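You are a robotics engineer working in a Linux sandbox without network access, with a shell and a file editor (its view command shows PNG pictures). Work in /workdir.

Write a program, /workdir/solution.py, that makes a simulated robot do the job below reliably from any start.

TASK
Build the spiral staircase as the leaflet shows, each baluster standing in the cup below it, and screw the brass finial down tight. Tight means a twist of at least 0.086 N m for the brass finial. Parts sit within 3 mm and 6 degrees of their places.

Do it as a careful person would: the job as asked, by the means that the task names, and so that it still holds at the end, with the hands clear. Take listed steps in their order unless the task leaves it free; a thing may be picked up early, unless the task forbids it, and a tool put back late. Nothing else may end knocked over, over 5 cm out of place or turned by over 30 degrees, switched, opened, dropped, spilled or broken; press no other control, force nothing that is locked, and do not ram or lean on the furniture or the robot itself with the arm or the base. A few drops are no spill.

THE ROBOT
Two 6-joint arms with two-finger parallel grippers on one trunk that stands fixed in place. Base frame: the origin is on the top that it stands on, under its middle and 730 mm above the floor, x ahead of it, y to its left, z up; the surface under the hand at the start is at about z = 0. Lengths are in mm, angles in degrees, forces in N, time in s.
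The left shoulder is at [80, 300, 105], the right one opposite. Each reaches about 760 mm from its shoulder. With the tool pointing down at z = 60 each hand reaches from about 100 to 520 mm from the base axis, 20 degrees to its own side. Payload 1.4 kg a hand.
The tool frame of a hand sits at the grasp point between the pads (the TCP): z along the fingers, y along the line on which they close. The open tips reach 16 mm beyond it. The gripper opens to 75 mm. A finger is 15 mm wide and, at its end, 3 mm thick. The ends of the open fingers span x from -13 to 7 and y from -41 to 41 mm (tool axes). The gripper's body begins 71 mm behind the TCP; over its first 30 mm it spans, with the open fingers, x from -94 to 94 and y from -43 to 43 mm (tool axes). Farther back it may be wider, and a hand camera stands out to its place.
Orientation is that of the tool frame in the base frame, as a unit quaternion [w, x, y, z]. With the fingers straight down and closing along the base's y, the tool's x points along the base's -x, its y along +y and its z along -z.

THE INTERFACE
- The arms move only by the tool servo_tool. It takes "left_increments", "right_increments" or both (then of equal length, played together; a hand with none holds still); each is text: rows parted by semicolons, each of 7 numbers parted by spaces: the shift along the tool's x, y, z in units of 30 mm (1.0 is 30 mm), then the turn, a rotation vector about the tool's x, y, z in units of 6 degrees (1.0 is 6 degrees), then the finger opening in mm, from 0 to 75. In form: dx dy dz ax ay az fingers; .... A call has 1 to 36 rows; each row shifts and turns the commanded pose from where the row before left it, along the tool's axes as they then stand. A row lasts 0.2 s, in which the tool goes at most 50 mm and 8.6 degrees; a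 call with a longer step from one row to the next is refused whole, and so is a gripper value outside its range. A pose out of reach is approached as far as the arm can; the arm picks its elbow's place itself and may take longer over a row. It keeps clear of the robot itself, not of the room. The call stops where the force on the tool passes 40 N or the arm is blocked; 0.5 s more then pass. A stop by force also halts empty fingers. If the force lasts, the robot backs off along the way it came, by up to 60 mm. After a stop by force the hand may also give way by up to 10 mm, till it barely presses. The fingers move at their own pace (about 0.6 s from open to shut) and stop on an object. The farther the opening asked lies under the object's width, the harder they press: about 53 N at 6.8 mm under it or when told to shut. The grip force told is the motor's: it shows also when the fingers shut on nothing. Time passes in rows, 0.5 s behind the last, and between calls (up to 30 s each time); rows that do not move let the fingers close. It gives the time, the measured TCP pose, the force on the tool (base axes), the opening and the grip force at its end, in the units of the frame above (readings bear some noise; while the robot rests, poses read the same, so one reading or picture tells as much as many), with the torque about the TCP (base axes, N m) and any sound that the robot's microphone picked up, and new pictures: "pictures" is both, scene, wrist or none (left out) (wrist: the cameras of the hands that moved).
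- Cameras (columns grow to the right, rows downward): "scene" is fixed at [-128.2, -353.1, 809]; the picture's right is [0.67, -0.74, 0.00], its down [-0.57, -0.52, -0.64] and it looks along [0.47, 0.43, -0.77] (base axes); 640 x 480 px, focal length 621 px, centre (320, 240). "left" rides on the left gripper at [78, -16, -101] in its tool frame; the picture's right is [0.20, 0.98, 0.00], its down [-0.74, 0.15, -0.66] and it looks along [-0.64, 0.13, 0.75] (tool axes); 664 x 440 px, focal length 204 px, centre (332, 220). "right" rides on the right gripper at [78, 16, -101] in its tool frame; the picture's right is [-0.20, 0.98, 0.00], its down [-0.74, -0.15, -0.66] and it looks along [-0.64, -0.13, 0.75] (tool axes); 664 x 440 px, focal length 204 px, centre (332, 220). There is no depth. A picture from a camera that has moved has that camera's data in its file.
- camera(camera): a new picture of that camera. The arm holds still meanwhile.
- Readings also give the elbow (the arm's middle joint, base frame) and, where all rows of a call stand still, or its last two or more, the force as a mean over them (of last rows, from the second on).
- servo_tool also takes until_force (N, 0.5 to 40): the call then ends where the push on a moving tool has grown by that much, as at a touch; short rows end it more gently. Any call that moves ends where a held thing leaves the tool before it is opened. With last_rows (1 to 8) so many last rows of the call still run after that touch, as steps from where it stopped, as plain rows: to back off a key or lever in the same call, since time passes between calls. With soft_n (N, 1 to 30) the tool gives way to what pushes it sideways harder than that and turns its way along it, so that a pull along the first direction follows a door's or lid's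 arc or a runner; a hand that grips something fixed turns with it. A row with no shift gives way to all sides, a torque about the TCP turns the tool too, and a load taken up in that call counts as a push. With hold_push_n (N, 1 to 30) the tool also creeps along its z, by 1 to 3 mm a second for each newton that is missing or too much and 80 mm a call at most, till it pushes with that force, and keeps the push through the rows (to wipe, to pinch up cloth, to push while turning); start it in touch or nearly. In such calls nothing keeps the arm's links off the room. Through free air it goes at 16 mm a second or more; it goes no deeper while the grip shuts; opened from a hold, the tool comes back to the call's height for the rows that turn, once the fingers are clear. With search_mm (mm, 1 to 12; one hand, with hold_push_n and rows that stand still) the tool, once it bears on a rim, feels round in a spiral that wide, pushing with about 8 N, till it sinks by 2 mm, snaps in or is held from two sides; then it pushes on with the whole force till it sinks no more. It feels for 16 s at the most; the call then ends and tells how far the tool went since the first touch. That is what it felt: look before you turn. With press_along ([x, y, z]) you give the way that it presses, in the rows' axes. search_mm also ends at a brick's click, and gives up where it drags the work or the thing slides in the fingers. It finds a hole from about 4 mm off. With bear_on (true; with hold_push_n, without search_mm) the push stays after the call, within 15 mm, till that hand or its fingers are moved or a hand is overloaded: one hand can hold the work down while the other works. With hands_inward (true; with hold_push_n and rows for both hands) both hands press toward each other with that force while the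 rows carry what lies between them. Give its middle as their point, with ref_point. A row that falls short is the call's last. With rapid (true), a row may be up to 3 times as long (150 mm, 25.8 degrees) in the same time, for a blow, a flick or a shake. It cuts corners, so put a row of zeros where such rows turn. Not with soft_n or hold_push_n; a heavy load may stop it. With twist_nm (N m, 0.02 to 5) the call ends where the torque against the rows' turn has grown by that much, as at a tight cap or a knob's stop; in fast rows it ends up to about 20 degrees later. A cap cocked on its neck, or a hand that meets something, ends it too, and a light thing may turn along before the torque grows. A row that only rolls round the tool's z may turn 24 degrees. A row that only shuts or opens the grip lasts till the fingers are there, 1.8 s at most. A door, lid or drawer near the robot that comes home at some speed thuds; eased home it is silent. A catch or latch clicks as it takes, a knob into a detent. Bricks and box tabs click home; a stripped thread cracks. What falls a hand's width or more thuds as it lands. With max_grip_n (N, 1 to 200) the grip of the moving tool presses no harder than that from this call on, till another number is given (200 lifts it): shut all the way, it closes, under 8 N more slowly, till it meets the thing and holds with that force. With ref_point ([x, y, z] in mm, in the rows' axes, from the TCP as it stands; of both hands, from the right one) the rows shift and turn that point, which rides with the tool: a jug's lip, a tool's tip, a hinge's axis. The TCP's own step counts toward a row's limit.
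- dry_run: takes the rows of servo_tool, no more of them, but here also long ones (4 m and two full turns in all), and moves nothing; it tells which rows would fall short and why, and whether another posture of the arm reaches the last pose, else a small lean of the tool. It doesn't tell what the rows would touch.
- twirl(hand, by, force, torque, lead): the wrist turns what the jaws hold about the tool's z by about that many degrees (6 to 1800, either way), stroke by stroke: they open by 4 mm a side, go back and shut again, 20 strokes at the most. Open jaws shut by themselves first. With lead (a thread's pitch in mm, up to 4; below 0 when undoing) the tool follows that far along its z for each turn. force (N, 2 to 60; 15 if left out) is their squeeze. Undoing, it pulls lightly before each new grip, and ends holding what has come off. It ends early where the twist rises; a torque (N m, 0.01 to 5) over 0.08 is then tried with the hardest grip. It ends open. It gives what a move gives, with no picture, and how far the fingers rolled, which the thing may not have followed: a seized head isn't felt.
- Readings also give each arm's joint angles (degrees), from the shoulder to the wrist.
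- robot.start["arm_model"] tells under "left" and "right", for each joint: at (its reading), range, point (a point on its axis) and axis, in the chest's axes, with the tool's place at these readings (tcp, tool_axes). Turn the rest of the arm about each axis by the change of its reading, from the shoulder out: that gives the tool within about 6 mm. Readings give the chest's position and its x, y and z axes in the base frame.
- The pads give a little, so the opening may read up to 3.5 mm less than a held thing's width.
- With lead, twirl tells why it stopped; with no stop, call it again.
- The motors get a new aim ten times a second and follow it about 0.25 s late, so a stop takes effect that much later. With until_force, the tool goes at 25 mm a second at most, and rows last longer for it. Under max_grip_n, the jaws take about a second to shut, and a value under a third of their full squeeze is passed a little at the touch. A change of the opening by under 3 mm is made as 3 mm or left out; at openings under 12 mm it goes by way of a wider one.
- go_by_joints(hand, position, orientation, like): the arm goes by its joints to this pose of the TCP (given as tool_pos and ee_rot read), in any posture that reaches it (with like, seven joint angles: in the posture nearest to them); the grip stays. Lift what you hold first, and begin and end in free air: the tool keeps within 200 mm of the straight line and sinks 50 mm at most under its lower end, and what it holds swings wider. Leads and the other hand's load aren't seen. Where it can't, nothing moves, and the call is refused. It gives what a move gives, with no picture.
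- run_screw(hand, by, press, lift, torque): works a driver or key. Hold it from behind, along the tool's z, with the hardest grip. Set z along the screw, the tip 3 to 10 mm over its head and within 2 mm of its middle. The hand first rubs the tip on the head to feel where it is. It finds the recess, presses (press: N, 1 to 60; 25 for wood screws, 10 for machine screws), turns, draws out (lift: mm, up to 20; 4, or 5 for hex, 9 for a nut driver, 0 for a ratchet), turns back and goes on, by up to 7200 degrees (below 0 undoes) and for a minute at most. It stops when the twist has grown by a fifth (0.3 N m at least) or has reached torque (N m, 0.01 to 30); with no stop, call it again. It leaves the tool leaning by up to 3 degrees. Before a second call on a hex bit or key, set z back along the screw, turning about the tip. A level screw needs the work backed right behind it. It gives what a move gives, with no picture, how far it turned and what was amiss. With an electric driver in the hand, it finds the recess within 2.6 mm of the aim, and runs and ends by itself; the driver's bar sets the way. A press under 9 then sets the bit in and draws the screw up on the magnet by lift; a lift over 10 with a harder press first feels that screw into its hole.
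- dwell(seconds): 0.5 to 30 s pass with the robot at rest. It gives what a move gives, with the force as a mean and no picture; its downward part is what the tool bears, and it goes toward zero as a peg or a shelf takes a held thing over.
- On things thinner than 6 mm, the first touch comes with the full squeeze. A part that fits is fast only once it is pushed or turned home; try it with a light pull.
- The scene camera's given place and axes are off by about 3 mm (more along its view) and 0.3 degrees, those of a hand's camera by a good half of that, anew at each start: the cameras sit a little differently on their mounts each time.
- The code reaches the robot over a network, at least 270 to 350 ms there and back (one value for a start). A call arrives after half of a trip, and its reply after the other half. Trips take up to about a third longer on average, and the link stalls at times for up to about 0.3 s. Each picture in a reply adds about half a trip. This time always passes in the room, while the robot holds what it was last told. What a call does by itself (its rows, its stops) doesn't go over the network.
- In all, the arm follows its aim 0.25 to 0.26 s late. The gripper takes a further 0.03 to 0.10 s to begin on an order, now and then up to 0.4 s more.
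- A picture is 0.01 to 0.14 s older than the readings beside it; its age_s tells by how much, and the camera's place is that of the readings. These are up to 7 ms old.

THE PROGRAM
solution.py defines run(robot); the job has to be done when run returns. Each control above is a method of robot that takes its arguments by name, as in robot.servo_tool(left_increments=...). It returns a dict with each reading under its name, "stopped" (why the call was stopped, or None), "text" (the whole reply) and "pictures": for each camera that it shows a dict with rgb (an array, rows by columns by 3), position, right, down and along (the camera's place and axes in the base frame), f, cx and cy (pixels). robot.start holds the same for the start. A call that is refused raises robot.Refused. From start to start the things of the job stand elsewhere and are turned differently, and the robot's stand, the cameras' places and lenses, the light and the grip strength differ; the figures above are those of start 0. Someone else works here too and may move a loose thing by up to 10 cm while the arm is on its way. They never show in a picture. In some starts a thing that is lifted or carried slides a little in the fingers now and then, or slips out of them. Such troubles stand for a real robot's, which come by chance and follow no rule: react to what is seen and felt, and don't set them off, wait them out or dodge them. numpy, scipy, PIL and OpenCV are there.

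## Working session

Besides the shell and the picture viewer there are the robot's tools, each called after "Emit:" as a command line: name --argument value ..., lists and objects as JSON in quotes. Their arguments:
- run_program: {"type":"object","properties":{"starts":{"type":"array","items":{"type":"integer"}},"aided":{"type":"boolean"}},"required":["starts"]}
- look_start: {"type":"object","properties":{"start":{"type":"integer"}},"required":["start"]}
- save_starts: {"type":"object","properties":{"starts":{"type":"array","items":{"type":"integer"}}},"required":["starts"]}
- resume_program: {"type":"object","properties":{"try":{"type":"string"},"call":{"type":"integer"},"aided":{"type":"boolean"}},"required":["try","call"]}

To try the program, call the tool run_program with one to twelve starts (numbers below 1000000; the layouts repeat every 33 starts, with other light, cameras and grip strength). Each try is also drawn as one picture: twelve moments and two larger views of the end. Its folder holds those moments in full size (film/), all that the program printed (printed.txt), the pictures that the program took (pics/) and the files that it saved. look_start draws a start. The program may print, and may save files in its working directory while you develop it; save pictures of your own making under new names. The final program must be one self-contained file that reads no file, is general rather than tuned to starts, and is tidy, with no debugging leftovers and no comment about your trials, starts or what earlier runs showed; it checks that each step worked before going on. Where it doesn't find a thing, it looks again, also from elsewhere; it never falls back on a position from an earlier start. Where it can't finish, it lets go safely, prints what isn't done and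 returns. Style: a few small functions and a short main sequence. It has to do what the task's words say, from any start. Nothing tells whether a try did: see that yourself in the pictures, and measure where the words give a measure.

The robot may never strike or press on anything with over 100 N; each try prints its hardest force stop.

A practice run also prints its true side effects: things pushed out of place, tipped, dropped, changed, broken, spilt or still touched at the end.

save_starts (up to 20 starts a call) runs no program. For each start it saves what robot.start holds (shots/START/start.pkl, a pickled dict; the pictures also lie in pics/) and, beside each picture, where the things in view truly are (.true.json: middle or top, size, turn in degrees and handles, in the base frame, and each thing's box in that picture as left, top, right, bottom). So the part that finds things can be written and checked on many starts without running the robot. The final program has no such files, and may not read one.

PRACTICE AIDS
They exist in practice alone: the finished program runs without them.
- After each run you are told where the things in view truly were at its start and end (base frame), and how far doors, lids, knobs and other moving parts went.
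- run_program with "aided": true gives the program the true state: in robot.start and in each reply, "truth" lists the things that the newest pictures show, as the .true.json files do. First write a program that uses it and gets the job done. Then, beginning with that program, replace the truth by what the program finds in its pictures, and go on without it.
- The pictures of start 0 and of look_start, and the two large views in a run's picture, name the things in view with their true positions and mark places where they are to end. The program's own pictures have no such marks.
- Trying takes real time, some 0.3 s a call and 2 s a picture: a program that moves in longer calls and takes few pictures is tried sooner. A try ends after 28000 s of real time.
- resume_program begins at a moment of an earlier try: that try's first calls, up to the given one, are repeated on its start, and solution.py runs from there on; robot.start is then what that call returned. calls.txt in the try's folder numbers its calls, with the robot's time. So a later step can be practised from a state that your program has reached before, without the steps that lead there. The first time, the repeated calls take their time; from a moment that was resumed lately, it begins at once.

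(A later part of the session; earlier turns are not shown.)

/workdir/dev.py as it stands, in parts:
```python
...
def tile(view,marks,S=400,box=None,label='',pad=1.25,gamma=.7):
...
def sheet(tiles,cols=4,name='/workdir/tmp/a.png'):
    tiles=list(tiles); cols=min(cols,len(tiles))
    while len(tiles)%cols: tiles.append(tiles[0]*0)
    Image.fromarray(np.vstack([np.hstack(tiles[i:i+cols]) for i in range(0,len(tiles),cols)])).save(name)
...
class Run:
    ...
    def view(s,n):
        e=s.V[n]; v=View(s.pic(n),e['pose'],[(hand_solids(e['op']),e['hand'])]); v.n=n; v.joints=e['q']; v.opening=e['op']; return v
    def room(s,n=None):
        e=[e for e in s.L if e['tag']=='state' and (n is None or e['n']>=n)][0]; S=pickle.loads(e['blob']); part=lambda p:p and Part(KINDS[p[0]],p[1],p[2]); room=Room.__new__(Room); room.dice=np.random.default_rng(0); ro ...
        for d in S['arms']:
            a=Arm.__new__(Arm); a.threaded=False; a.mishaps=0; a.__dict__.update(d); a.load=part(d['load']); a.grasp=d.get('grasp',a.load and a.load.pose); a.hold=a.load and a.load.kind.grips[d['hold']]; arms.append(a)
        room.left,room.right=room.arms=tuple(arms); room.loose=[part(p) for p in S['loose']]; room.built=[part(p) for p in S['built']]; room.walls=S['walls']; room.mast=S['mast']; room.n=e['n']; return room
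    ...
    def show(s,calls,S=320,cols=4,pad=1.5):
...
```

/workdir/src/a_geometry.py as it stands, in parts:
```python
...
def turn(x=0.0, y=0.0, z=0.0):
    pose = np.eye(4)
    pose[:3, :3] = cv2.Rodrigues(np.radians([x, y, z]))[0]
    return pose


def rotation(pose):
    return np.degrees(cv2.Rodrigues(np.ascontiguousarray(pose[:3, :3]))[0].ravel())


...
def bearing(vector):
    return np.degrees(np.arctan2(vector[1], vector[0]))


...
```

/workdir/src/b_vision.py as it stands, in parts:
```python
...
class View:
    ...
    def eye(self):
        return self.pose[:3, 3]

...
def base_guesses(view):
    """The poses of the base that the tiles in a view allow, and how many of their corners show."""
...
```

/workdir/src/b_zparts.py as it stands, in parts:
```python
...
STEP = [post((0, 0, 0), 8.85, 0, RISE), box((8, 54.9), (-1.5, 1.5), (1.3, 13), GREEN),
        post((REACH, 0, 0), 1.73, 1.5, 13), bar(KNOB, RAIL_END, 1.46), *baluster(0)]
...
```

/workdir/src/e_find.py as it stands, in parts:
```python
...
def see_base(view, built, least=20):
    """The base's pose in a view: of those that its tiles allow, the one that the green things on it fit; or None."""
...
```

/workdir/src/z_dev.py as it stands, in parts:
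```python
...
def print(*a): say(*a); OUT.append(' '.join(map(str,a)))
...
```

```bash
cd /workdir; export OMP_NUM_THREADS=1; python - <<'E'
exec(open('dev.py').read())
r=Run('036_start1'); r.show([174,178,183,188,198,210,228,231],S=320,cols=4,pad=1.1)
for n in r.V:
    if 170<=n[0]<=231: print(n[0],[(t['centre'],t['tilt']) for t in r.V[n]['truth'] if 'newel' in t['name']],end='; ')
E
sed -n '/^def base_guesses/,$p' src/b_vision.py | sed -n '/^class Solid/,$p' | cut -c1-170
```

```text
174 [([242.0, 370.0, 85.0], 1)]; 178 [([439.0, 395.0, 89.0], 4)]; 183 [([423.0, 396.0, 48.0], 3)]; 188 [([431.0, 395.0, 69.0], 3)]; 192 [([436.0, 400.0, 59.0], 2)]; 196 [([434.0, 402.0, 62.0], 2)]; 198 [([435.0, 401.0, 58.0], 2)]; 202 [([437.0, 401.0, 66.0], 2)]; 205 [([435.0, 400.0, 61.0], 1)]; 208 [([435.0, 402.0, 61.0], 4)]; 210 [([438.0, 402.0, 52.0], 5)]; 214 [([435.0, 400.0, 63.0], 4)]; 217 [([433.0, 397.0, 61.0], 4)]; 219 [([435.0, 398.0, 58.0], 5)]; 223 [([435.0, 399.0, 67.0], 5)]; 226 [([435.0, 402.0, 60.0], 5)]; 228 [([439.0, 402.0, 51.0], 5)]; 231 [([428.0, 381.0, 25.0], 103)]; class Solid:
    """The convex hull of some points. Without a colour it only hides what lies behind it."""

    def __init__(self, points, colour=None):
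        hull = ConvexHull(np.vstack([np.reshape(group, (-1, 3)) for group in points]))
        self.colour, self.facets, self.corners = colour, hull.equations, hull.points[hull.vertices]
        self.planes = np.unique(hull.equations.round(5), axis=0)
        self.pairs = np.c_[np.arange(len(hull.simplices)).repeat(3), hull.neighbors.ravel()]
        self.edges = hull.points[hull.simplices[:, [[1, 2], [0, 2], [0, 1]]].reshape(-1, 2)]

    def outline(self, eye):
        """Points along the silhouette seen from eye, and their outward normals."""
        facing = self.facets @ np.append(eye, 1) > 0
        starts, ends = np.moveaxis(self.edges[facing[self.pairs[:, 0]] & ~facing[self.pairs[:, 1]]], 1, 0)
        normals = unit(np.cross(ends - starts, starts - eye))
        normals *= np.sign(((starts - self.corners.mean(0)) * normals).sum(1))[:, None]
        lengths = norm(np.cross(ends - starts, unit(starts - eye)), axis=1)
        total = np.cumsum(lengths)
        marks = np.arange(0.7, total[-1], np.clip(norm(eye) / 100, 1.5, 2.5)) if len(total) else total
        edge = np.searchsorted(total, marks)
        return ends[edge] + (starts - ends)[edge] * ((total[edge] - marks) / lengths[edge])[:, None], normals[edge]

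    def hides(self, eye, points, margin):
        """Which points lie behind the solid or, if it is dark green, in front of it too."""
        rate = (points - eye) @ self.planes[:, :3].T
        time = (margin - self.planes @ np.append(eye, 1)) / np.where(abs(rate) < 1e-9, 1e-9, rate)
        enter, leave = np.where(rate < 0, time, 0).max(1), np.where(rate >= 0, time, 9).min(1)
        return (enter < leave) & ((enter < 1) | (self.colour == GREEN))


def ring(radius, z, centre=(0, 0, 0)):
    count = 24 if radius > 4 else 12
    return np.array([polar(radius * (1 + 3.3 / count ** 2), 360 * i / count, z) for i in range(count)]) + centre


def post(centre, radius, bottom, top, colour=GREEN):
    return Solid([ring(radius, bottom, centre), ring(radius, top, centre)], colour)


def bar(start, end, radius):
    way = np.subtract(end, start)
    frame = shift(*start) @ turn(z=bearing(way)) @ turn(y=np.degrees(np.arccos(unit(way)[2])))
    return Solid(place(frame, [ring(radius, 0), ring(radius, norm(way))]), GREEN)


def ball(centre, radius, colour):
    heights = np.sin(np.radians(np.arange(-80, 81, 20)))
    return Solid([ring(radius * np.sqrt(1 - h * h), radius * h, centre) for h in heights], colour)


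def box(xs, ys, zs, colour=None, pose=np.eye(4)):
    return Solid(place(pose, [(x, y, z) for x in xs for y in ys for z in zs]), colour)


def outline(eye, solids, pose, others=()):
    """The visible silhouette of a part in its own frame: points, normals and colours."""
    local, rows = place(inv(pose), eye), []
    for index, solid in enumerate(solids):
        if solid.colour is not None:
            points, normals = solid.outline(local)
            rows.append(np.c_[points, normals, np.full((len(points), 2), (solid.colour, index))])
    rows = np.vstack(rows)
    for index, solid in enumerate(solids):
        rows = rows[~solid.hides(local, rows[:, :3], -0.2 if solid.colour is None else 0.7) | (rows[:, 7] == index)]
    for other_solids, other_pose in others:
        for solid in other_solids:
            rows = rows[~solid.hides(place(inv(other_pose), eye), place(inv(other_pose) @ pose, rows[:, :3]), 1.5)]
    return rows[:, :3], rows[:, 3:6], rows[:, 6].astype(int)


def image_normals(view, pose, points, normals):
    """Where outline points show in the picture, and the outward direction there."""
    world, normals = place(pose, points), normals @ pose[:3, :3].T
    return view.project(world), unit(normals @ view.pose[:3, :2])


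def edge_support(view, pixels, outward, colours):
    """How well the picture turns from the part's colour to another across each outline point."""
    inner, outer = (tints(sample(view.rgb, pixels + side * outward)) for side in (-1.1, 1.1))
    rise = np.where(colours == GREEN, outer[..., 0] - inner[..., 0], outer[..., 1] - inner[..., 1])
    return np.clip(rise / 0.4, -0.5, 1) * view.inside(pixels)


def slide(view, pose, points, normals, colours, reach, doubt):
    """Shifts a pose across the line of sight, by up to reach mm, and turns it to where its outline fits best."""
    middle = place(pose, points.mean(0))
    sight, arms = middle - view.eye, place(pose, points) - middle
    across, outward = unit(np.cross(sight, view.pose[:3, 1])), image_normals(view, pose, points, normals)[1]
    steps = np.arange(-1, 1.001, 1 / np.ceil(reach * view.focal / (sight @ view.pose[:3, 2]) / 1.2)) * reach
    moves = np.stack(np.meshgrid(steps, steps), -1).reshape(-1, 2) @ [across, unit(np.cross(sight, across))]
    moves, dice = np.c_[moves, 0 * moves], np.random.default_rng(0)
    for size in (1, 0.7, 0.5, 0.3, 0):
        moved = middle + arms + moves[:, None, :3] + np.cross(np.radians(moves[:, None, 3:]), arms)
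        support = edge_support(view, view.project(moved), outward, colours).mean(1)
        best = moves[np.argsort(0.04 * ((moves / np.r_[[reach] * 3, doubt[3:]] / [1, 1, 1, 3, 3, 3]) ** 2).sum(1) - support)[:12]]
        moves = np.vstack([best, best.repeat(30, 0) + dice.normal(0, size, (360, 6)) * np.r_[0.8, 0.8, 0.8, doubt[3:]]])
    return shift(*best[0, :3]) @ about(middle, turn(*best[0, 3:])) @ pose


def find_edges(view, pixels, outward, colours, reach):
    """For each outline point, the nearest step from dark to bright along its normal."""
    steps = np.arange(-reach - 0.75, reach + 0.76, 0.25)
    line = pixels[:, None] + outward[:, None] * steps[:, None]
    tangent = outward[:, None, ::-1] * [1, -1]
    profile = sum(shades(sample(view.rgb, line + tangent * aside)) for aside in (-0.7, 0, 0.7)) / 3
    profile = profile[np.arange(len(pixels)), :, colours]
    rise = profile[:, 6:] - profile[:, :-6]
    contrast, steps = rise / (profile[:, 6:] + profile[:, :-6] + 12), steps[3:-3]
    peak = np.argmax(np.minimum(contrast, 0.15 + 0.4 * contrast) * np.exp(-0.5 * (steps / reach) ** 2), 1)
    weight = np.where(abs(steps - steps[peak][:, None]) < 1.1, np.maximum(rise, 0) ** 3, 0)
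    found = pixels + outward * (weight @ steps / (weight.sum(1) + 1e-6))[:, None]
    return found, (contrast[np.arange(len(pixels)), peak] > 0.08) & view.inside(pixels, reach + 1)


def trace(view, solids, pose, doubt, reach=0, others=()):
    """Fits a part's outline in one view: its pose, the share of the outline found, and the edges found."""
    prior, others = pose, [*others, *view.hand]
    for stage, search in enumerate((3, 2.5, 2, 1.5, 1.5, 1.2)):
        if stage % 2 == 0:
            points, normals, colours = outline(view.eye, solids, pose, others)
            if view.inside(view.project(place(pose, points))).sum() < 8:
                return prior, 0.0, None
        if stage == 0 and reach:
            pose = slide(view, pose, points, normals, colours, reach, doubt)
        pixels, outward = image_normals(view, pose, points, normals)
        found, used = find_edges(view, pixels, outward, colours, search)
        edges = points[used], found[used], outward[used], colours[used]
        pose, miss = align(view, pose, *edges[:3], prior, doubt, 0.6 * search, edges[3])
    share = (abs(miss) < 0.5).sum() / max(view.inside(pixels).sum(), 0.6 * len(points))
    return pose, share, [column[abs(miss) < 1] for column in edges]


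def fuse(sightings, poses, doubts, camera_doubt=(2.5, 2.5, 2.5, 0.3, 0.3, 0.3), stacked=1):
    """Poses that agree best with (view, number of the pose, edges) sightings. The first view sets the frame.

    Of the first `stacked` poses, each rides on the one before it."""
    views = list(dict.fromkeys(view for view, _, _ in sightings))
    spread = np.r_[np.ravel(doubts), np.tile(camera_doubt, len(views) - 1), np.tile([0.5, 0.7], len(sightings))]

    def moved(pose, by):
        return pose @ shift(*by[:3]) @ turn(*by[3:])

    def placed(steps):
        result = [moved(pose, by) for pose, by in zip(poses, steps.reshape(-1, 6))]
        for i in range(1, stacked):
            result[i] = result[i - 1] @ inv(poses[i - 1]) @ result[i]
        return result

    def misses(x):
        steps, turns, halos = np.split(x * spread, [6 * len(poses), -2 * len(sightings)])
        errors = [np.eye(4), *(moved(view.pose, by) @ inv(view.pose) for view, by in zip(views[1:], turns.reshape(-1, 6)))]
        now = placed(steps)
        found = [((view.project(place(errors[views.index(view)] @ now[i], points)) - pixels) * normals).sum(1) + halo[colours]
                 for (view, i, (points, pixels, normals, colours)), halo in zip(sightings, halos.reshape(-1, 2))]
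        return np.r_[np.arcsinh(np.concatenate(found) / 0.4) * 0.6, x]

    return placed((least_squares(misses, 0 * spread, method="lm", max_nfev=12 * len(spread)).x * spread)[:6 * len(poses)])
```

View /workdir/tmp/a.png

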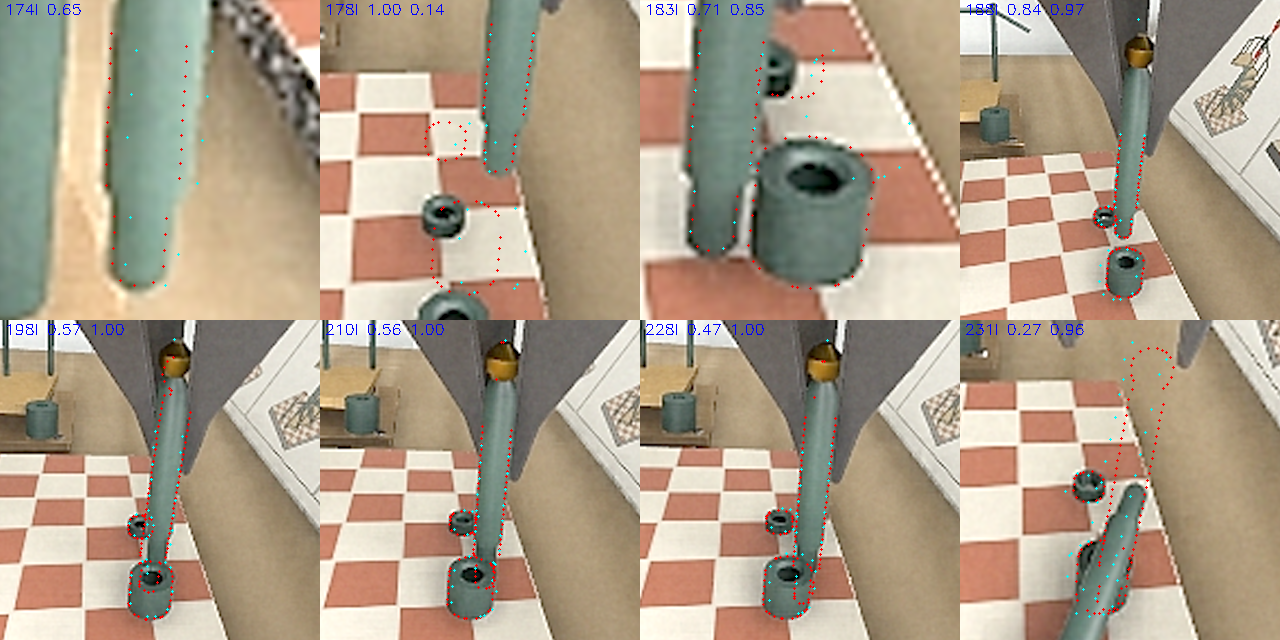

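```bash
cd /workdir; for s in 0 1 2 3 4 7 9 10 14 18 24 25; do f=runs/036_start$s/log.txt; echo "== $s $(grep -m1 walls $f | cut -c1-110 | sed 's/  */ /g')"; grep -A2 -m1 walls $f | tail -2 | sed 's/  */ /g' | cut -c1-120 | tr '\n' ' '; echo;  grep -A2 -m1 touch_down $f | tail -2 | sed 's/  */ /g; s/hand.*lag/lag/' | cut -c1-130; done; cat src/f_survey.py | cut -c1-170
```

```text
== 0  98 271 walls [458. 517.9 517.9 199.3 207.3 349.3 -40.3] base [372.9 126.7 14. ] -83
 98 271 left [-0.3 0.1 0.9 2.2 -0.3 -2.9] [12. 0.2 -5. ] [ 0.3 -0.9 0. ]  98 271 right [ 1. 0.4 0.7 -1.3 2.7 -0.1] [-1. 1.3 -1.6] [-0.2 -0.8 0. ] 
 116 329 sight [ 1. 0.2 22.3] a69.9 lag[ 0.8 -0.5 0.5] Ln0.98 Lb1.00 base [373.5 127.5] T[373 125 109] y-83 t0
 120 344 sight [-15. -0.2 -2.3] a69.8 lag[ 2.4 -1.7 7.2] Ln1.00 Lb1.00 base [373.1 127.3] T[373 125 109] y-83 t0
== 1  161 476 walls [ 786. 571.8 571.8 -125.8 -117.8 24.2 304.8] base [387.8 426.8 32.2] 91
 161 476 left [-0. 0.1 0. 0.5 -0. -1.3] [-0.4 -2.3 -0.8] [-0. -0. 0.]  161 476 right [ 1.7 1. -0.8 -1. 1.1 1.5] [ 25.9 -0.2 -18.9] [ 0.1 -5.6 0. ] 
 178 519 sight [-3.5 -3.4 28.7] a-19.7 lag[-0. 1.4 -0. ] Ln1.00 Lb0.14 base [385. 431.8] T[376 416 109] y90 t0
 183 538 sight [10.3 9.3 -7.4] a-12.1 lag[-0.1 0.6 2.8] Ln0.71 Lb0.85 base [380. 425.7] T[376 416 109] y90 t0
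== 2  157 425 walls [750. 515.1 515.1 -91.8 -83.8 58.2 238.8] base [358.1 414.8 14. ] -83
 157 425 left [ 0.4 -0.3 0.2 0.9 1.5 4.2] [ 3.5 -5.3 1.2] [-0.2 -0. 0. ]  157 425 right [0. 0. 0. 0. 0. 0.] [0. 0. 0.] [0. 0. 0.] 
 172 467 sight [-0. -1. 20.2] a70.0 lag[-0.2 -0.7 -1.3] Ln0.88 Lb0.96 base [358.5 414.4] T[359 420 109] y-83 t0
 175 478 sight [-15.8 6.6 1.6] a70.7 lag[ 0.5 -0.7 6.1] Ln0.97 Lb0.83 base [358.5 413.3] T[359 420 109] y-83 t0
== 3  102 237 walls [ 862. 541.8 541.8 -199.3 -191.3 -49.3 318.3] base [426.8 527.3 14. ] -68
 102 237 left [-0.6 0.5 0.2 -0.9 -1.3 -0.3] [ 5.2 5.3 -3.2] [ 0. -1.1 0. ]  102 237 right [0. 0. 0. 0. 0. 0.] [0. 0. 0.] [0. 0. 0.] 
 120 307 sight [ 5.1 -5.9 19.6] a69.7 lag[ 0.1 -0.8 -1.2] Ln0.94 Lb0.97 base [429.8 534. ] T[423 527 109] y-68 t0
 124 322 sight [15.8 -5. -2.5] a70.1 lag[ 1.4 -0.4 6.3] Ln0.98 Lb0.89 base [431. 533.] T[423 527 109] y-68 t0
== 4  89 229 walls [554. 537.5 537.5 125.9 133.9 275.9 -6.9] base [356.5 217.1 14. ] -99
 89 229 left [2.2 0.3 0.7 2. 0.3 2.2] [17.2 12.1 -2.9] [-0. -0.9 0. ]  89 229 right [-2. 0. -0.1 -1.5 1. -0.5] [-24.9 14.8 -1.2] [-0.1 -0.2 -0. ] 
 106 295 sight [-0.2 0.9 22.2] a54.9 lag[ 0.8 0.1 -0.1] Ln1.00 Lb0.84 base [356.4 216.9] T[354 216 109] y-97 t0
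 110 310 sight [-12.3 14.1 -2.3] a54.4 lag[ 2.4 -1.4 6.6] Ln1.00 Lb0.77 base [355.7 217.9] T[354 216 109] y-97 t0
== 7  89 217 walls [450. 529.1 529.1 200.5 208.5 350.5 -29.5] base [396.1 113.5 14. ] -91
 89 217 left [-0. 0.6 1.1 1.3 -1.3 1.2] [11.5 2.3 -0.6] [ 0.1 -0.9 0. ]  89 217 right [-0.7 0.2 0.6 1.3 -1.6 -1.2] [ 5.9 -2.3 -6. ] [-0.4 -0.8 0. ] 
 105 276 sight [ 0.2 -1.4 20. ] a69.7 lag[-0.6 0.4 -1.7] Ln0.96 Lb0.86 base [396.8 114.4] T[396 115 109] y-91 t0
 108 287 sight [-17.1 -2.4 -2.9] a69.7 lag[-0.2 -0.5 1.5] Ln0.98 Lb0.75 base [396.2 113.7] T[396 115 109] y-91 t0
== 9  92 218 walls [446. 527.7 527.7 205.6 213.6 355.6 5.4] base [385.7 106.4 14. ] -98
 92 218 left [ 0.3 1.5 0.7 -1.5 0.7 2.2] [ 9.4 -5.6 1. ] [-0.3 -1.7 0. ]  92 218 right [-0.2 0.8 0.8 -3.4 0.7 -0.5] [-1.4 -3. 0.2] [-0.1 -1.6 0. ] 
 110 288 sight [ 0.2 -0.2 20.9] a70.0 lag[-0.9 -0.5 -0.6] Ln0.96 Lb0.77 base [385. 105.8] T[376 112 109] y-98 t0
 114 303 sight [16.6 -6.5 -3.2] a69.5 lag[ 0.1 -0. 4.8] Ln1.00 Lb0.86 base [386.4 106.9] T[376 112 109] y-98 t0
== 10  147 421 walls [450. 532.6 532.6 200. 208. 350. -77. ] base [414.6 132. 14. ] -88
 147 421 left [1. 0.5 0.2 3.1 2.4 0.8] [16.5 -1.9 -3.2] [-0.2 -0.8 0. ]  147 421 right [-1.8 0.7 0.9 2.6 -3.8 1.5] [13.5 -4.5 -3.8] [-0.4 -1.2 0. ] 
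 163 461 sight [-0.8 -1.5 19.9] a85.0 lag[-0.4 0.3 -1.6] Ln0.97 Lb0.97 base [415.8 131.8] T[413 134 109] y-88 t0
 166 471 sight [17.6 -0.9 -1.8] a84.6 lag[ 0.6 -0.6 2.8] Ln1.00 Lb1.00 base [416. 132.] T[413 134 109] y-88 t0
== 14  82 204 walls [454. 526.2 526.2 197.5 205.5 347.5 -66.5] base [393.2 121.5 14. ] -90
 82 204 left [-0.8 0.3 -0.1 -1.4 -3.1 2.2] [-1.5 5.8 -3.5] [ 0.3 -0.6 0. ]  82 204 right [ 0.1 0.6 0.3 1. 0.3 -3.9] [ 8.6 2.8 -3.1] [-0. -0.9 0. ] 
 100 272 sight [-0.3 -0.5 23.9] a84.7 lag[-0.4 0.2 0.8] Ln0.98 Lb1.00 base [394. 121.9] T[389 121 109] y-90 t0
 104 288 sight [14.4 -9.8 -4.3] a84.9 lag[ 0.5 -0.2 6.1] Ln1.00 Lb1.00 base [394.3 121.6] T[389 121 109] y-90 t0
== 18  79 197 walls [458. 528. 528. 196. 204. 346. -41.] base [404. 126. 14.] -3
 79 197 left [-0.9 0.2 0.3 1.1 -2.3 1.3] [ 7.7 5.4 -2.8] [ 0.1 -0.7 0. ]  79 197 right [ 0.3 0. -0.2 0.6 0.9 -2.3] [ 3.3 5.5 -0.8] [-0.2 -0.1 0. ] 
 97 264 sight [-0.5 0.3 21. ] a-19.9 lag[-0.5 -0.1 -0.4] Ln1.00 Lb1.00 base [404.1 125.3] T[402 122 109] y-3 t0
 100 274 sight [-1.3 15.6 -1.1] a-19.9 lag[ 1.2 -1. 4. ] Ln1.00 Lb0.89 base [403.7 125.4] T[402 122 109] y-3 t0
== 24  85 208 walls [ 450. 505.6 505.6 397. 405. 547. -146. ] base [351.6 99. 14. ] -89
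 85 208 left [-0.7 0.2 -0.4 1.2 -0.9 4. ] [ 0.5 -0.1 -4.9] [ 0. -0.6 0. ]  85 208 right [ 0.8 -0.6 -0.1 -2.9 0.3 -2.1] [-12.2 -5. -4.8] [-0.8 -0. -0. ] 
 103 275 sight [-0.5 -1.2 20.5] a69.9 lag[ 0.2 0.2 -1. ] Ln0.92 Lb0.95 base [352.7 98.7] T[354 100 109] y-89 t0
 107 290 sight [-16.5 -1.6 -3.6] a69.6 lag[ 0.8 -0.3 5.1] Ln0.96 Lb0.70 base [352.8 98.7] T[354 100 109] y-89 t0
== 25  93 229 walls [646. 518.7 518.7 196.6 204.6 346.6 54.4] base [403.7 332.4 14. ] -178
 93 229 left [-1.3 0.7 -0.5 -0.9 0.5 -1.3] [ -8.2 -11.3 -4. ] [-0. -0.9 0. ]  93 229 right [ 1. 0.4 0.3 -1.5 -1.6 1.8] [ 4.8 -17.4 -0.2] [-0.8 -0.7 0. ] 
 111 295 sight [ 1.7 0.3 25.2] a160.3 lag[ 0.4 -0.2 2.9] Ln0.95 Lb0.89 base [405.9 332.6] T[409 333 109] y-180 t0
 115 310 sight [-4.9 16.8 -2. ] a160.1 lag[1.6 0. 6.8] Ln0.95 Lb0.96 base [405.9 332.6] T[409 333 109] y-180 t0
# ---------------------------------------------------------------- looking round

HIGH = 75.0  # the hand keeps above this while it is not known where everything lies


def viewpoints(room, arm, target, near, far, floor):
    """Joint positions from which an arm's camera sees a point past its own fingers and what they hold."""
    poses, eye, wide = [], arm.mount[:3, 3], 40 if arm.load else 25
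    held = unit(arm.load.beads()[:, :3] - eye) if arm.load else np.empty((0, 3))
    for heading, lean, across, below, distance in room.dice.uniform([-70, 0, -wide, 8, near], [70, 75, wide, wide - 3, far], (900, 5)):
        hand, ray = tool((0, 0, 0), bearing(target - arm.root) + heading, lean), (turn(x=across) @ turn(y=-below))[:3, 2]
        if (held @ ray < 0.955).all():
            poses.append(shift(*target - place(hand, eye + ray * distance)) @ hand)
    joints = arm.solve(np.reshape(poses, (-1, 4, 4)))
    return joints[(room.clearance(arm, joints, load=arm.load, floor=floor) > 28) & (slack(joints) > 4)]


def tour(room, arm, target, count):
    """Views of the place that target() tells, from postures as unlike each other as can be."""
    visited = [arm.aim]
    for _ in range(count):
        choices = viewpoints(room, arm, target(), 170, 400 if arm is room.left else 480, HIGH)
        if len(choices):
            visited.append(choices[np.argmax(norm(choices[:, None] - np.array(visited), axis=2).min(1))])
            with suppress(Trouble):
                room.travel(arm, visited[-1], HIGH)
                yield arm.look()


def sweep(room, arm, azimuths, views):
    """Looks over the table from close to an arm's foot, minding the wall as it comes into view."""
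    for azimuth in azimuths:
        room.walls = find_walls(views)
        goal = arm.solve(tool(arm.root + polar(160, azimuth, 195), azimuth, 12))
        with suppress(Trouble):
            if room.clearance(arm, goal)[0] > 20:
                room.travel(arm, goal, 150)
                views.append(arm.look())
    room.park(arm)


def study(room, arm, views, count):
    """Calibrates an arm on the base's tiles. The base may be moved meanwhile."""
    sightings, bases, cost = [], [room.base], 0.0
    earlier = [view for view in views if view.arm is arm and arm is room.left]
    for view in chain(earlier, tour(room, arm, lambda: room.base[:3, 3], 2 * count)):
        views += [view] * (view not in views)
        seen = see_base(arm.place_view(view), room.built)
        if seen is not None:
            sighting, before = (view.joints, inv(view.pose) @ seen), cost
            moved = calibrate(arm, [*sightings, (*sighting, len(bases))], [*bases, seen])
            stayed = calibrate(arm, [*sightings, (*sighting, len(bases) - 1)], bases)
            bases, cost = moved if moved[1] + 15 < stayed[1] else stayed
            sightings.append((*sighting, len(bases) - 1))
            room.move_base(levelled(calibrate(arm, sightings, bases)[0][-1]))
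        if len(sightings) >= count:
            break
    room.park(arm)
    if len(sightings) < 2 and arm is room.left:
        raise Trouble("the left camera does not make out the base")


def rise(arm):
    """Lifts a hand straight up, then draws it in over everything."""
    arm.anchor()
    position = arm.pose()[:3, 3]
    outward = bearing(position - arm.root)
    arm.follow(arm.line(tool([*position[:2], 140], bearing(-arm.pose()[:3, 0]), 5)))
    arm.grip(20)
    arm.follow(arm.line(tool([*position[:2], 270], outward, 38), 25))
    arm.follow(arm.line(tool(arm.root + polar(180, outward, 270), outward, 38), 25))


def survey(room):
    """Finds the base, what stands round it and the loose parts, and calibrates both arms."""
    views = [room.scene(), room.left.look(), room.right.look()]
    for arm in room.arms:
        rise(arm)
    sweep(room, room.left, (0, 35, 70, -35, -70), views)
    sweep(room, room.right, (60, 25, -10), views)
    base = next((seen for view in views for seen in [see_base(view, [])] if seen is not None), None)
    if base is None:
        raise Trouble("the base is nowhere to be seen")
    room.built.append(Part(BASE, shift(*base[:2, 3], DECK) @ turn(z=bearing(base[:3, 0]))))
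    views = views[1:]
    for arm, count in ((room.left, 10), (room.right, 5)):
        room.walls = find_walls([view.arm.place_view(view) for view in views], room.base)
        study(room, arm, views, count)
    room.walls = find_walls([view.arm.place_view(view) for view in views], room.base)
    for corner in ((250, -250), (-220, -50), (0, 220), (-150, -300), (0, 0)):
        find_parts(room, views, room.base[:2, 3], 450)
        if not any(room.missing(kind) for kind in ORDER):
            break
        views += look_round(room, room.base[:3, 3] + [*corner, 0], 3)


def look_round(room, target, count):
    """Views of a place by either hand: the left one, if that gets near enough."""
    views = []
    for arm in room.arms:
        if len(views) < count and (arm is room.right or norm(target - arm.root) < 600):
            if not arm.load:
                arm.grip(20)
            views += tour(room, arm, lambda: target, count)
            room.park(arm)
    return views


def find_on_pole(room, views, kind):
    """Adds a part to the room if the views show it anywhere on the pole, or in its socket."""
    seat, entry = room.next_seat(kind)
    pose, _ = max((match(views, kind, place(seat, (0, 0, height)), kind.rests[:1]) for height in np.arange(0, entry, 5)),
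                  key=lambda guess: guess[1])
    pose, share = verify(views, kind, pose, [(part.kind.solids, part.pose) for part in room.built[-4:]])
    if share > kind.share:
        room.loose.append(Part(kind, pose))


def search(room, kind, last):
    """Looks for a missing part: on the pole, round where it last was, then all over the table."""
    for extent, corner in ((180, None), (450, (-200, 0)), (450, (0, -250)), (450, (0, 220)), (450, (220, -250))):
        target = np.array([*last[:2], 0]) if corner is None else room.base[:3, 3] + [*corner, 0]
        room.shunned = place(room.base, string((0, 0, 20), (0, 0, POLE + 20), 66, 30))
        views = look_round(room, target, 5)
        if views and kind is ORDER[len(room.built) - 1]:
            find_on_pole(room, views, kind)
        for fallen in (False, True) if views else ():
            find_parts(room, views, target, extent, fallen)
        if not room.missing(kind):
            return
    raise Trouble(f"a {kind.name} is nowhere to be seen")


def relocate(room):
    """Finds the base anew."""
    room.shunned = place(room.base, string((0, 0, 20), (0, 0, POLE), 90, 30))
    for arm in room.arms:
        for view in tour(room, arm, lambda: room.base[:3, 3], 6):
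            seen = see_base(view, room.built, 12)
            if seen is not None:
                return room.move_base(levelled(seen))
        room.park(arm)
    raise Trouble("the base is nowhere to be seen")
```

```bash
cd /workdir; export OMP_NUM_THREADS=1; sed -n '/^def base_guesses/,/^class Solid/p' src/b_vision.py | cut -c1-170; cat > tmp/s11.py <<'E'
exec(open('dev.py').read())
r=Run(sys.argv[1]); room=r.room(0); out=[]
for n in r.V:
    if n[0]<=room.n:
        v=r.view(n); P,c=base_guesses(v); b=see_base(v,room.built[:1])
        T=[t for t in r.V[n]['truth'] if 'base' in t['name']]
        print(n,c,None if b is None else (b[:3,3].round(),rotation(b@turn(z=-bearing(b[:3,0]))).round(1)[:2],round(bearing(b[:3,0]))),T and T[0]['centre'][:2],v.eye.round())
        out.append(tile(v,[],210,box=(0,-112,664),label='%d%s %d'%(n[0],n[1][0],c)))
sheet(out[:36],6)
E
python tmp/s11.py 036_start1 | sed 's/array//g; s/  */ /g' | cut -c1-150 | head -48
```

```text
def base_guesses(view):
    """The poses of the base that the tiles in a view allow, and how many of their corners show."""
    corners = tile_corners(view)
    ground = view.on_level(corners, shift(z=DECK))
    offsets = ground[None] - ground[:, None]
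    neighbours = abs(norm(offsets, axis=2) - TILE) < 3.5
    yaws = (np.exp(4j * np.arctan2(offsets[..., 1], offsets[..., 0])) * neighbours).sum(1)
    seeds = sorted(np.flatnonzero(abs(yaws) > 2.6), key=lambda i: norm(ground[i] - view.eye) - 30 * abs(yaws[i]))
    for seed in seeds[:9:2]:
        pose, agree = match_tiles(view, corners, shift(*ground[seed]) @ turn(z=np.degrees(np.angle(yaws[seed])) / 4), lattice(6),
                                  [(1.5, 4), (2.5, 2), (3.5, 1.5), (5, 1), (9, 1), (9, 0.5)])
        counts = np.lib.stride_tricks.sliding_window_view(agree.reshape(13, 13), (7, 7)).sum((2, 3)).ravel()
        if counts.max() >= 12:
            even, odd = (sample(view.rgb, view.project(place(pose, lattice(6)[::2][agree[::2]] + [5, side, 0])))[:, 1]
                         for side in (5, -5))
            return [pose @ shift(*lattice(3)[i]) @ turn(z=90 * (i + (np.median(even - odd) < 0)) + half)
                    for i in np.flatnonzero(counts == counts.max()) for half in (0, 180)], counts.max()
    return [], 0


# ---------------------------------------------------------------- solids and their outlines

class Solid:
(2, 'left') 22 (([380., 430., 11.]), ([ 4.5, -3.1]), 3) [376.0, 416.0] [109. 608. 199.]
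(3, 'right') 0 None [376.0, 416.0] [ 323. -280. 226.]
(16, 'left') 30 (([388., 415., 30.]), ([-1.8, -4.9]), -87) [376.0, 416.0] [122. 282. 278.]
(19, 'left') 34 (([390., 440., 36.]), ([ 1.6, -4.9]), 93) [376.0, 416.0] [121. 322. 277.]
(22, 'left') 43 (([379., 462., 34.]), ([ 4.7, -2.9]), 93) [376.0, 416.0] [ 97. 352. 278.]
(25, 'left') 43 (([374., 393., 14.]), ([-4.8, -3.3]), 92) [376.0, 416.0] [102. 250. 276.]
(28, 'left') 13 None [376.0, 416.0] [ 65. 236. 278.]
(33, 'right') 0 None [376.0, 416.0] [ 79. -237. 278.]
(36, 'right') 0 None [376.0, 416.0] [ 112. -260. 277.]
(39, 'right') 0 None [376.0, 416.0] [ 125. -296. 278.]
(44, 'left') 0 None [376.0, 416.0] [282. 53. 137.]
(48, 'left') 19 None [376.0, 416.0] [ 61. 476. 127.]
(51, 'left') 42 (([387., 425., 14.]), ([ 0.8, -5. ]), 93) [376.0, 416.0] [337. 538. 215.]
(54, 'left') 0 None [376.0, 416.0] [125. 448. 129.]
(57, 'left') 35 (([378., 398., 23.]), ([-5.1, -4.7]), 91) [376.0, 416.0] [151. 200. 134.]
(60, 'left') 40 (([389., 415., 11.]), ([-0.8, -5.5]), 93) [376.0, 416.0] [411. 251. 217.]
(63, 'left') 0 None [376.0, 416.0] [205. 326. 129.]
(66, 'left') 43 (([385., 434., 33.]), ([ 1. , -4.5]), 92) [376.0, 416.0] [145. 437. 229.]
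(69, 'left') 39 (([394., 426., 34.]), ([-0.1, -5.9]), 92) [376.0, 416.0] [247. 275. 225.]
(75, 'right') 41 (([373., 407., 8.]), ([-1.1, 1.1]), 91) [376.0, 416.0] [198. 101. 254.]
(78, 'right') 0 None [376.0, 416.0] [380. 21. 168.]
(81, 'right') 0 None [376.0, 416.0] [193. 9. 148.]
(84, 'right') 35 (([392., 435., 32.]), ([ 1.9, -6.8]), 91) [376.0, 416.0] [341. 87. 173.]
(87, 'right') 0 None [376.0, 416.0] [136. 101. 137.]
(90, 'right') 24 (([389., 427., 32.]), ([ 0.7, -4.9]), 91) [376.0, 416.0] [285. 73. 154.]
(93, 'right') 37 (([387., 427., 34.]), ([ 0.7, -5. ]), 91) [376.0, 416.0] [187. 136. 165.]
(96, 'right') 42 (([386., 427., 33.]), ([ 0.7, -4.8]), 91) [376.0, 416.0] [265. 142. 180.]
(103, 'left') 37 (([380., 399., -2.]), ([-3.4, -4.4]), 91) [376.0, 416.0] [419. 66. 181.]
(106, 'left') 0 None [376.0, 416.0] [452. 482. 195.]
(109, 'left') 0 None [376.0, 416.0] [277. 100. 136.]
(115, 'left') 0 None [376.0, 416.0] [ 25. 523. 166.]
(118, 'left') 34 (([380., 433., 33.]), ([ 1.7, -4.1]), 92) [376.0, 416.0] [226. 277. 204.]
(121, 'left') 0 None [376.0, 416.0] [117. 430. 209.]
(127, 'left') 20 (([369., 446., 16.]), ([ 3.8, -2.1]), 92) [376.0, 416.0] [ 85. 621. 135.]
(131, 'left') 0 None [376.0, 416.0] [517. 319. 151.]
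(134, 'left') 0 None [376.0, 416.0] [314. 594. 204.]
(140, 'left') 0 None [376.0, 416.0] [-18. 239. 169.]
(143, 'left') 0 None [376.0, 416.0] [281. 335. 136.]
(146, 'left') 41 (([366., 389., -7.]), ([-5. , -2.4]), 91) [376.0, 416.0] [151. 32. 249.]
(152, 'left') 27 (([373., 402., 3.]), ([-3.5, -3.8]), 91) [376.0, 416.0] [348. 97. 135.]
(156, 'left') 17 None [376.0, 416.0] [ 26. 523. 136.]
(159, 'left') 44 (([388., 432., 15.]), ([ 1.8, -5.2]), 92) [376.0, 416.0] [283. 587. 207.]
```

View /workdir/tmp/a.png

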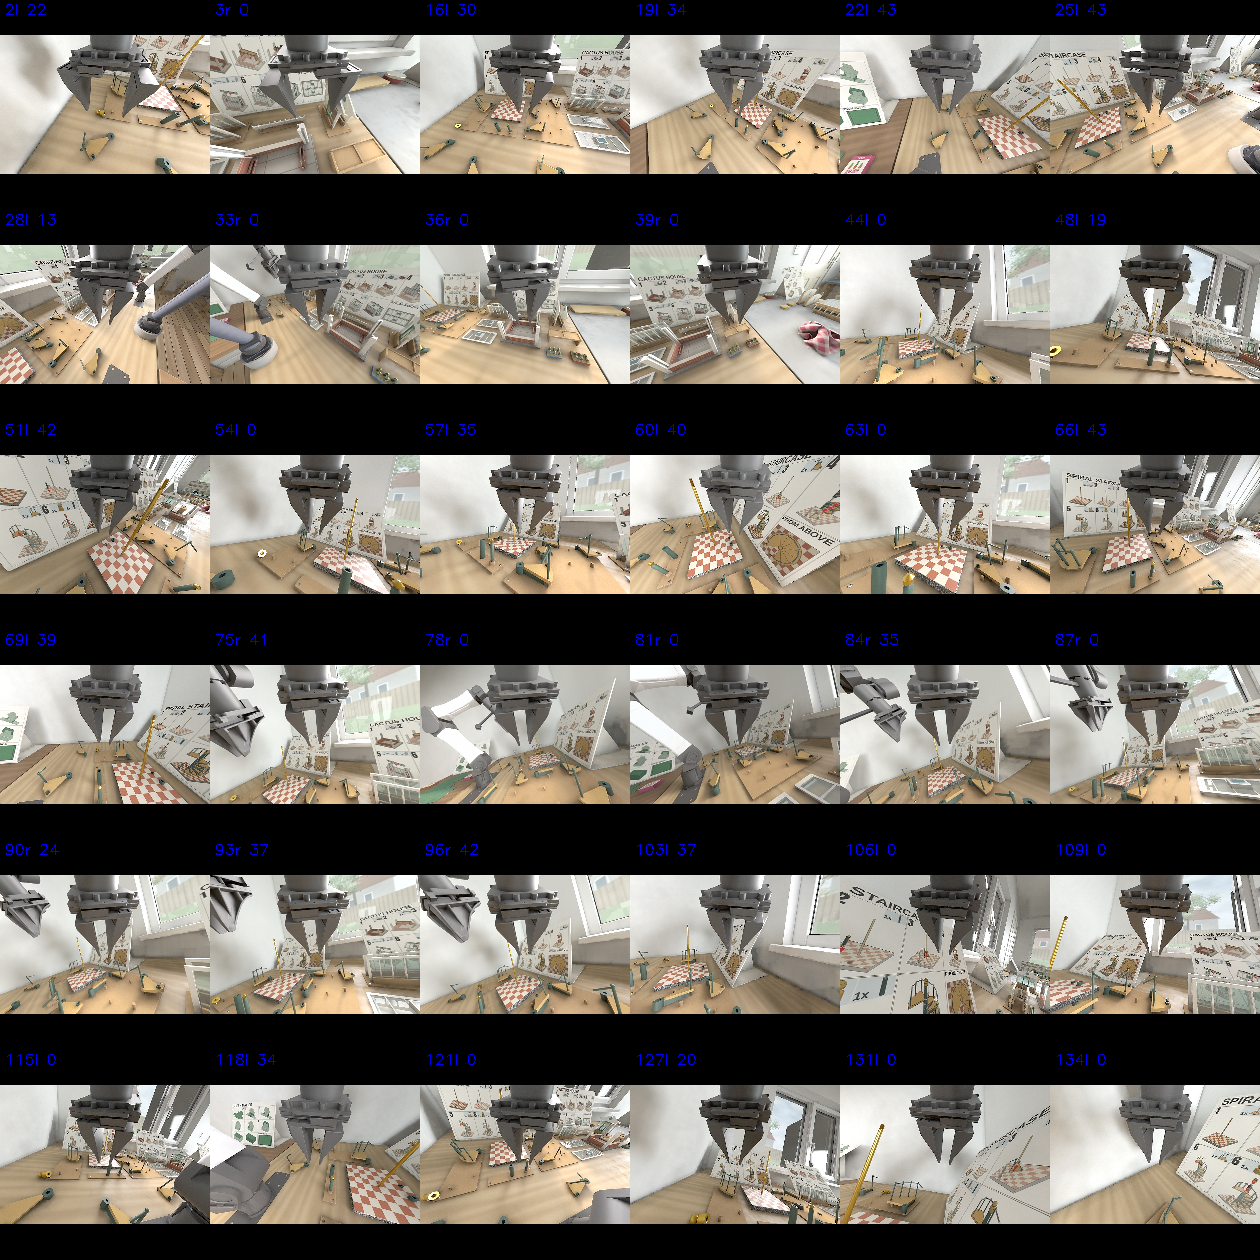

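```bash
cd /workdir; cat > tmp/lb.sh <<'E'
#!/bin/sh
# lb.sh RUN fromcall tocall [width] [exclude]
awk -v a=$2 -v b=$3 '$1+0>=a && $1+0<=b && $1 ~ /^[0-9]+$/' runs/$1/log.txt | grep -v -E "${5:-steady  right|STEP}" | sed 's/ T\[[^]]*109\].*$//; s/  */ /g; s/\[ /[/g; s/ \]/]/g; s/^ *\([0-9]*\) [0-9]*/\1/; s/ base \[.*//; s/\.[0-9]\([] ]\)/\1/g; s/\.\([] ]\)/\1/g' | cut -c1-${4:-140}
E
echo == 2; tmp/lb.sh 036_start2 157 157 90 | tail -13;  tmp/lb.sh 036_start2 450 540 120; echo == 7; tmp/lb.sh 036_start7 430 572 130; echo == 9; tmp/lb.sh 036_start9 250 272 130
```

```text
== 2
157 right [0 0 0 0 0 0] [0 0 0] [0 0 0]
157
157 landing [397 661 33] y122 T[397 666 33] y122 t11
157 tread [316 169 50] y-92 T[324 153 40] y-90 t17
157 tread [180 678 34] y-69 T[181 683 35] y-69 t17
157 tread [96 482 34] y105 T[97 486 35] y105 t17
157 tread [362 262 41] y-90 T[362 268 42] y-90 t0
157 tread [323 147 37] y-90 T[324 153 40] y-90 t17
157 tread [220 251 36] y-122 T[222 257 38] y-122 t12
157 tread [454 262 42] y-90 T[454 268 42] y-90 t0
157 sleeve [239 414 34] y24 T[242 420 33] y-90 t0
157 newel [240 363 40] y2 T[242 370 39] y-90 t0
157 take left newel@[241 364 6] ~0/40 False
450 sight [0 0 5] a0 hand[0 1 1][1 0 -0] w3 lag[-0 1 0] Lt0.80 Lt0.82
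454 accept True [-0 0 0] [1 1 -1] tread [387 401 118] y-37 T[388 408 118] y-36 t2 Lt0.83 Lt0.94
456 restage left tread@[301 203 20] h30/20 [128 507 2]
456 take left tread@[301 203 20] h30/20
460 refit False tread [316 169 50] y-92 T[324 153 40] y-90 t17 lag[0 0 -1] Lt0.00
460 Trouble: the tread is not where it was.
460 steady left
462 search tread [306 148 53]
480 found; missing ['finial', 'tread']
480 found; missing ['finial', 'tread']
498 found; missing ['tread']
498 found; missing []
498 take left tread@[307 178 5] 78/50 False
502 refit True tread [324 147 40] y-90 T[324 153 40] y-90 t17 lag[0 0 -1] Lt0.00 Lt0.00 Lt0.00 Lt0.85
504 refit True tread [324 147 40] y-90 T[324 153 40] y-90 t17 lag[-1 1 -2] Lt0.79
506 refit True tread [323 147 39] y-90 T[324 153 40] y-90 t17 lag[-0 0 -1] Lt0.83
512 took hand[0 -0 2][-0 0 0] w3 Lt0.83
512 thread -10.0
516 sight [0 0 130] a-9 hand[0 0 2][0 0 -0] w3 lag[-0 -0 -0] Lt0.91 Lr0.99
520 sight [-0 -0 123] a-10 hand[0 0 1][0 0 -0] w3 lag[-0 -0 -0] Lt0.90 Lr1.00
522 sight [-0 0 106] a-10 hand[0 0 1][0 0 -0] w3 lag[0 0 -1] Lt0.91 Lr1.01
522 lower [359 415 99] ..
531 lags -3 0 2 2 -2 -4 -2 -2 way [[108.0, -10], [7.0, 0]]
531 set_home 0.0
532 sight [0 -0 5] a0 hand[0 -0 1][0 -0 -0] w3 lag[-0 0 -1] Lt0.87 Lt0.91
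536 accept True [-0 -0 0] [0 1 -0] tread [389 419 135] y-5 T[390 424 135] y-5 t2 Lt0.73 Lt0.94
538 Trouble: neither hand can get at the next tread.
538 steady left
540 Trouble: neither hand can get at the next tread.
540 steady left
== 7
433 lags 2 -1 0 2 3 -4 -8 -3 -6 way [[125.0, -15], [7.0, 0]]
433 set_home 0.0
434 sight [-0 0 3] a-0 hand[0 0 -0][1 0 0] w2 lag[0 0 -2] Lt0.81 Lt0.85
438 accept True [-0 -0 0] [1 2 1] tread [421 97 118] y-42 T[422 98 118] y-44 t2 Lt0.88 Lt0.93
441 restage left tread@[211 331 2] 78/-10 [124 -12 2]
441 take left tread@[211 331 2] 78/-10
445 refit True tread [220 305 39] y-74 T[224 306 40] y-74 t5 lag[-0 0 -1] Lt0.80
447 refit True tread [220 304 40] y-74 T[224 306 40] y-74 t5 lag[0 -0 -0] Lt0.80
452 took hand[0 0 0][0 -0 -0] w3 Lt0.90
452 put_down left [124 -12 2]
454 !! servo_tool stopped in row 25 (left hand): the held thing left the tool; the commanded pose is now the {}
454 Trouble: the left arm was stopped: stopped in row 25 (left hand): the held thing left the tool; the commanded pose is now the 
454 steady left
458 refit False tread [160 -18 77] y-40 T[170 47 4] y35 t123 lag[0 0 -2] Lt0.00
459 search tread [170 -38 81]
478 found; missing ['tread']
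478 found; missing []
478 restage left tread@[449 -156 5] -102/20 [83 -145 2]
478 take left tread@[449 -156 5] -102/20
482 refit True tread [463 -126 42] y41 T[463 -123 40] y41 t17 lag[0 0 6] Lt0.22 Lt0.02 Lt0.11 Lt0.93
484 refit True tread [463 -126 43] y41 T[463 -123 40] y41 t17 lag[0 1 2] Lt0.97
487 refit True tread [462 -125 41] y41 T[463 -123 40] y41 t17 lag[-0 0 0] Lt0.98
493 took hand[1 -0 1][-0 -0 -0] w2 Lt0.86
493 put_down left [83 -145 2]
501 refit True tread [106 -121 36] y19 T[107 -118 35] y19 t17 lag[-0 -1 2] Lt0.94
501 take left tread@[83 -147 5] -102/35 False
505 refit True tread [107 -121 37] y19 T[107 -118 35] y19 t17 lag[-0 2 -3] Lt0.94
507 refit True tread [107 -121 37] y19 T[107 -118 35] y19 t17 lag[0 1 -3] Lt0.90
510 refit True tread [107 -121 37] y19 T[107 -118 35] y19 t17 lag[-0 0 -1] Lt0.96
515 took hand[1 -1 1][0 -0 0] w3 Lt0.69
515 thread 80.0
519 sight [0 -1 133] a79 hand[1 -1 1][-0 0 -0] w3 lag[0 0 0] Lt0.74 Lr1.00
521 sight [0 1 123] a80 hand[1 -1 1][-0 -0 -0] w3 lag[0 0 -0] Lt0.74 Lr1.00
525 sight [-0 0 124] a80 hand[1 -1 1][-0 0 -0] w3 lag[-0 0 0] Lt0.72 Lr1.02
527 sight [0 -0 105] a79 hand[0 -1 1][-0 0 -0] w3 lag[1 -0 -1] Lt0.71 Lr1.00
527 lower [395 113 99] ..
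536 lags 0 -1 -3 -2 -3 -1 -1 -3 way [[108.0, 80], [7.0, 80]]
536 set_home 80.0
537 sight [0 0 7] a80 hand[0 -1 1][-1 0 -0] w3 lag[1 -0 0] Lt0.78 Lt0.86
541 accept False [-0 -0 0] [-1 2 80] tread [404 143 135] y65 T[403 145 135] y65 t2 Lt0.86 Lt0.86
541 take left tread@[397 113 100] b-80/58 True
545 refit True tread [404 145 134] y66 T[403 145 135] y65 t2 lag[-1 0 -3] Lt0.75
547 refit True tread [403 144 135] y66 T[403 145 135] y65 t2 lag[-0 0 -2] Lt0.73
550 refit True tread [404 144 135] y66 T[403 145 135] y65 t2 lag[-0 -0 0] Lt0.83
554 took hand[1 -2 0][1 0 0] w2 Lt0.78
554 lower [397 113 99] ..
564 lags 0 -4 -2 -1 2 2 3 4 2 way [[6.0, 81], [7.0, 0]]
564 set_home 0.0
565 sight [0 0 9] a1 hand[0 -3 1][1 0 2] w2 lag[-1 -0 2] Lt0.72 Lt0.84
569 accept True [-0 -0 1] [-0 2 -0] tread [427 110 135] y-15 T[427 114 135] y-14 t2 Lt0.87 Lt0.88
571 Trouble: neither hand can get at the next tread.
571 steady left
== 9
253 accept True [-0 0 -1] [0 1 0] tread [380 75 83] y-111 T[371 82 84] y-111 t2 Lt0.80 Lt0.91
253 take left tread@[354 -161 5] b-65/50 False
257 refit True tread [386 -154 43] y2 T[376 -147 42] y2 t0 lag[-1 0 2] Lt0.82
259 refit True tread [386 -155 44] y2 T[376 -147 42] y2 t0 lag[-1 -0 2] Lt0.77
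261 refit True tread [385 -155 45] y2 T[376 -147 42] y2 t0 lag[0 0 1] Lt0.80
266 Trouble: the tread lies askew in the fingers.
266 steady left
269 set_aside left
269 Trouble: there is no place for the tread.
269 steady left
272 set_aside left
272 Trouble: there is no place for the tread.
272 steady left
```

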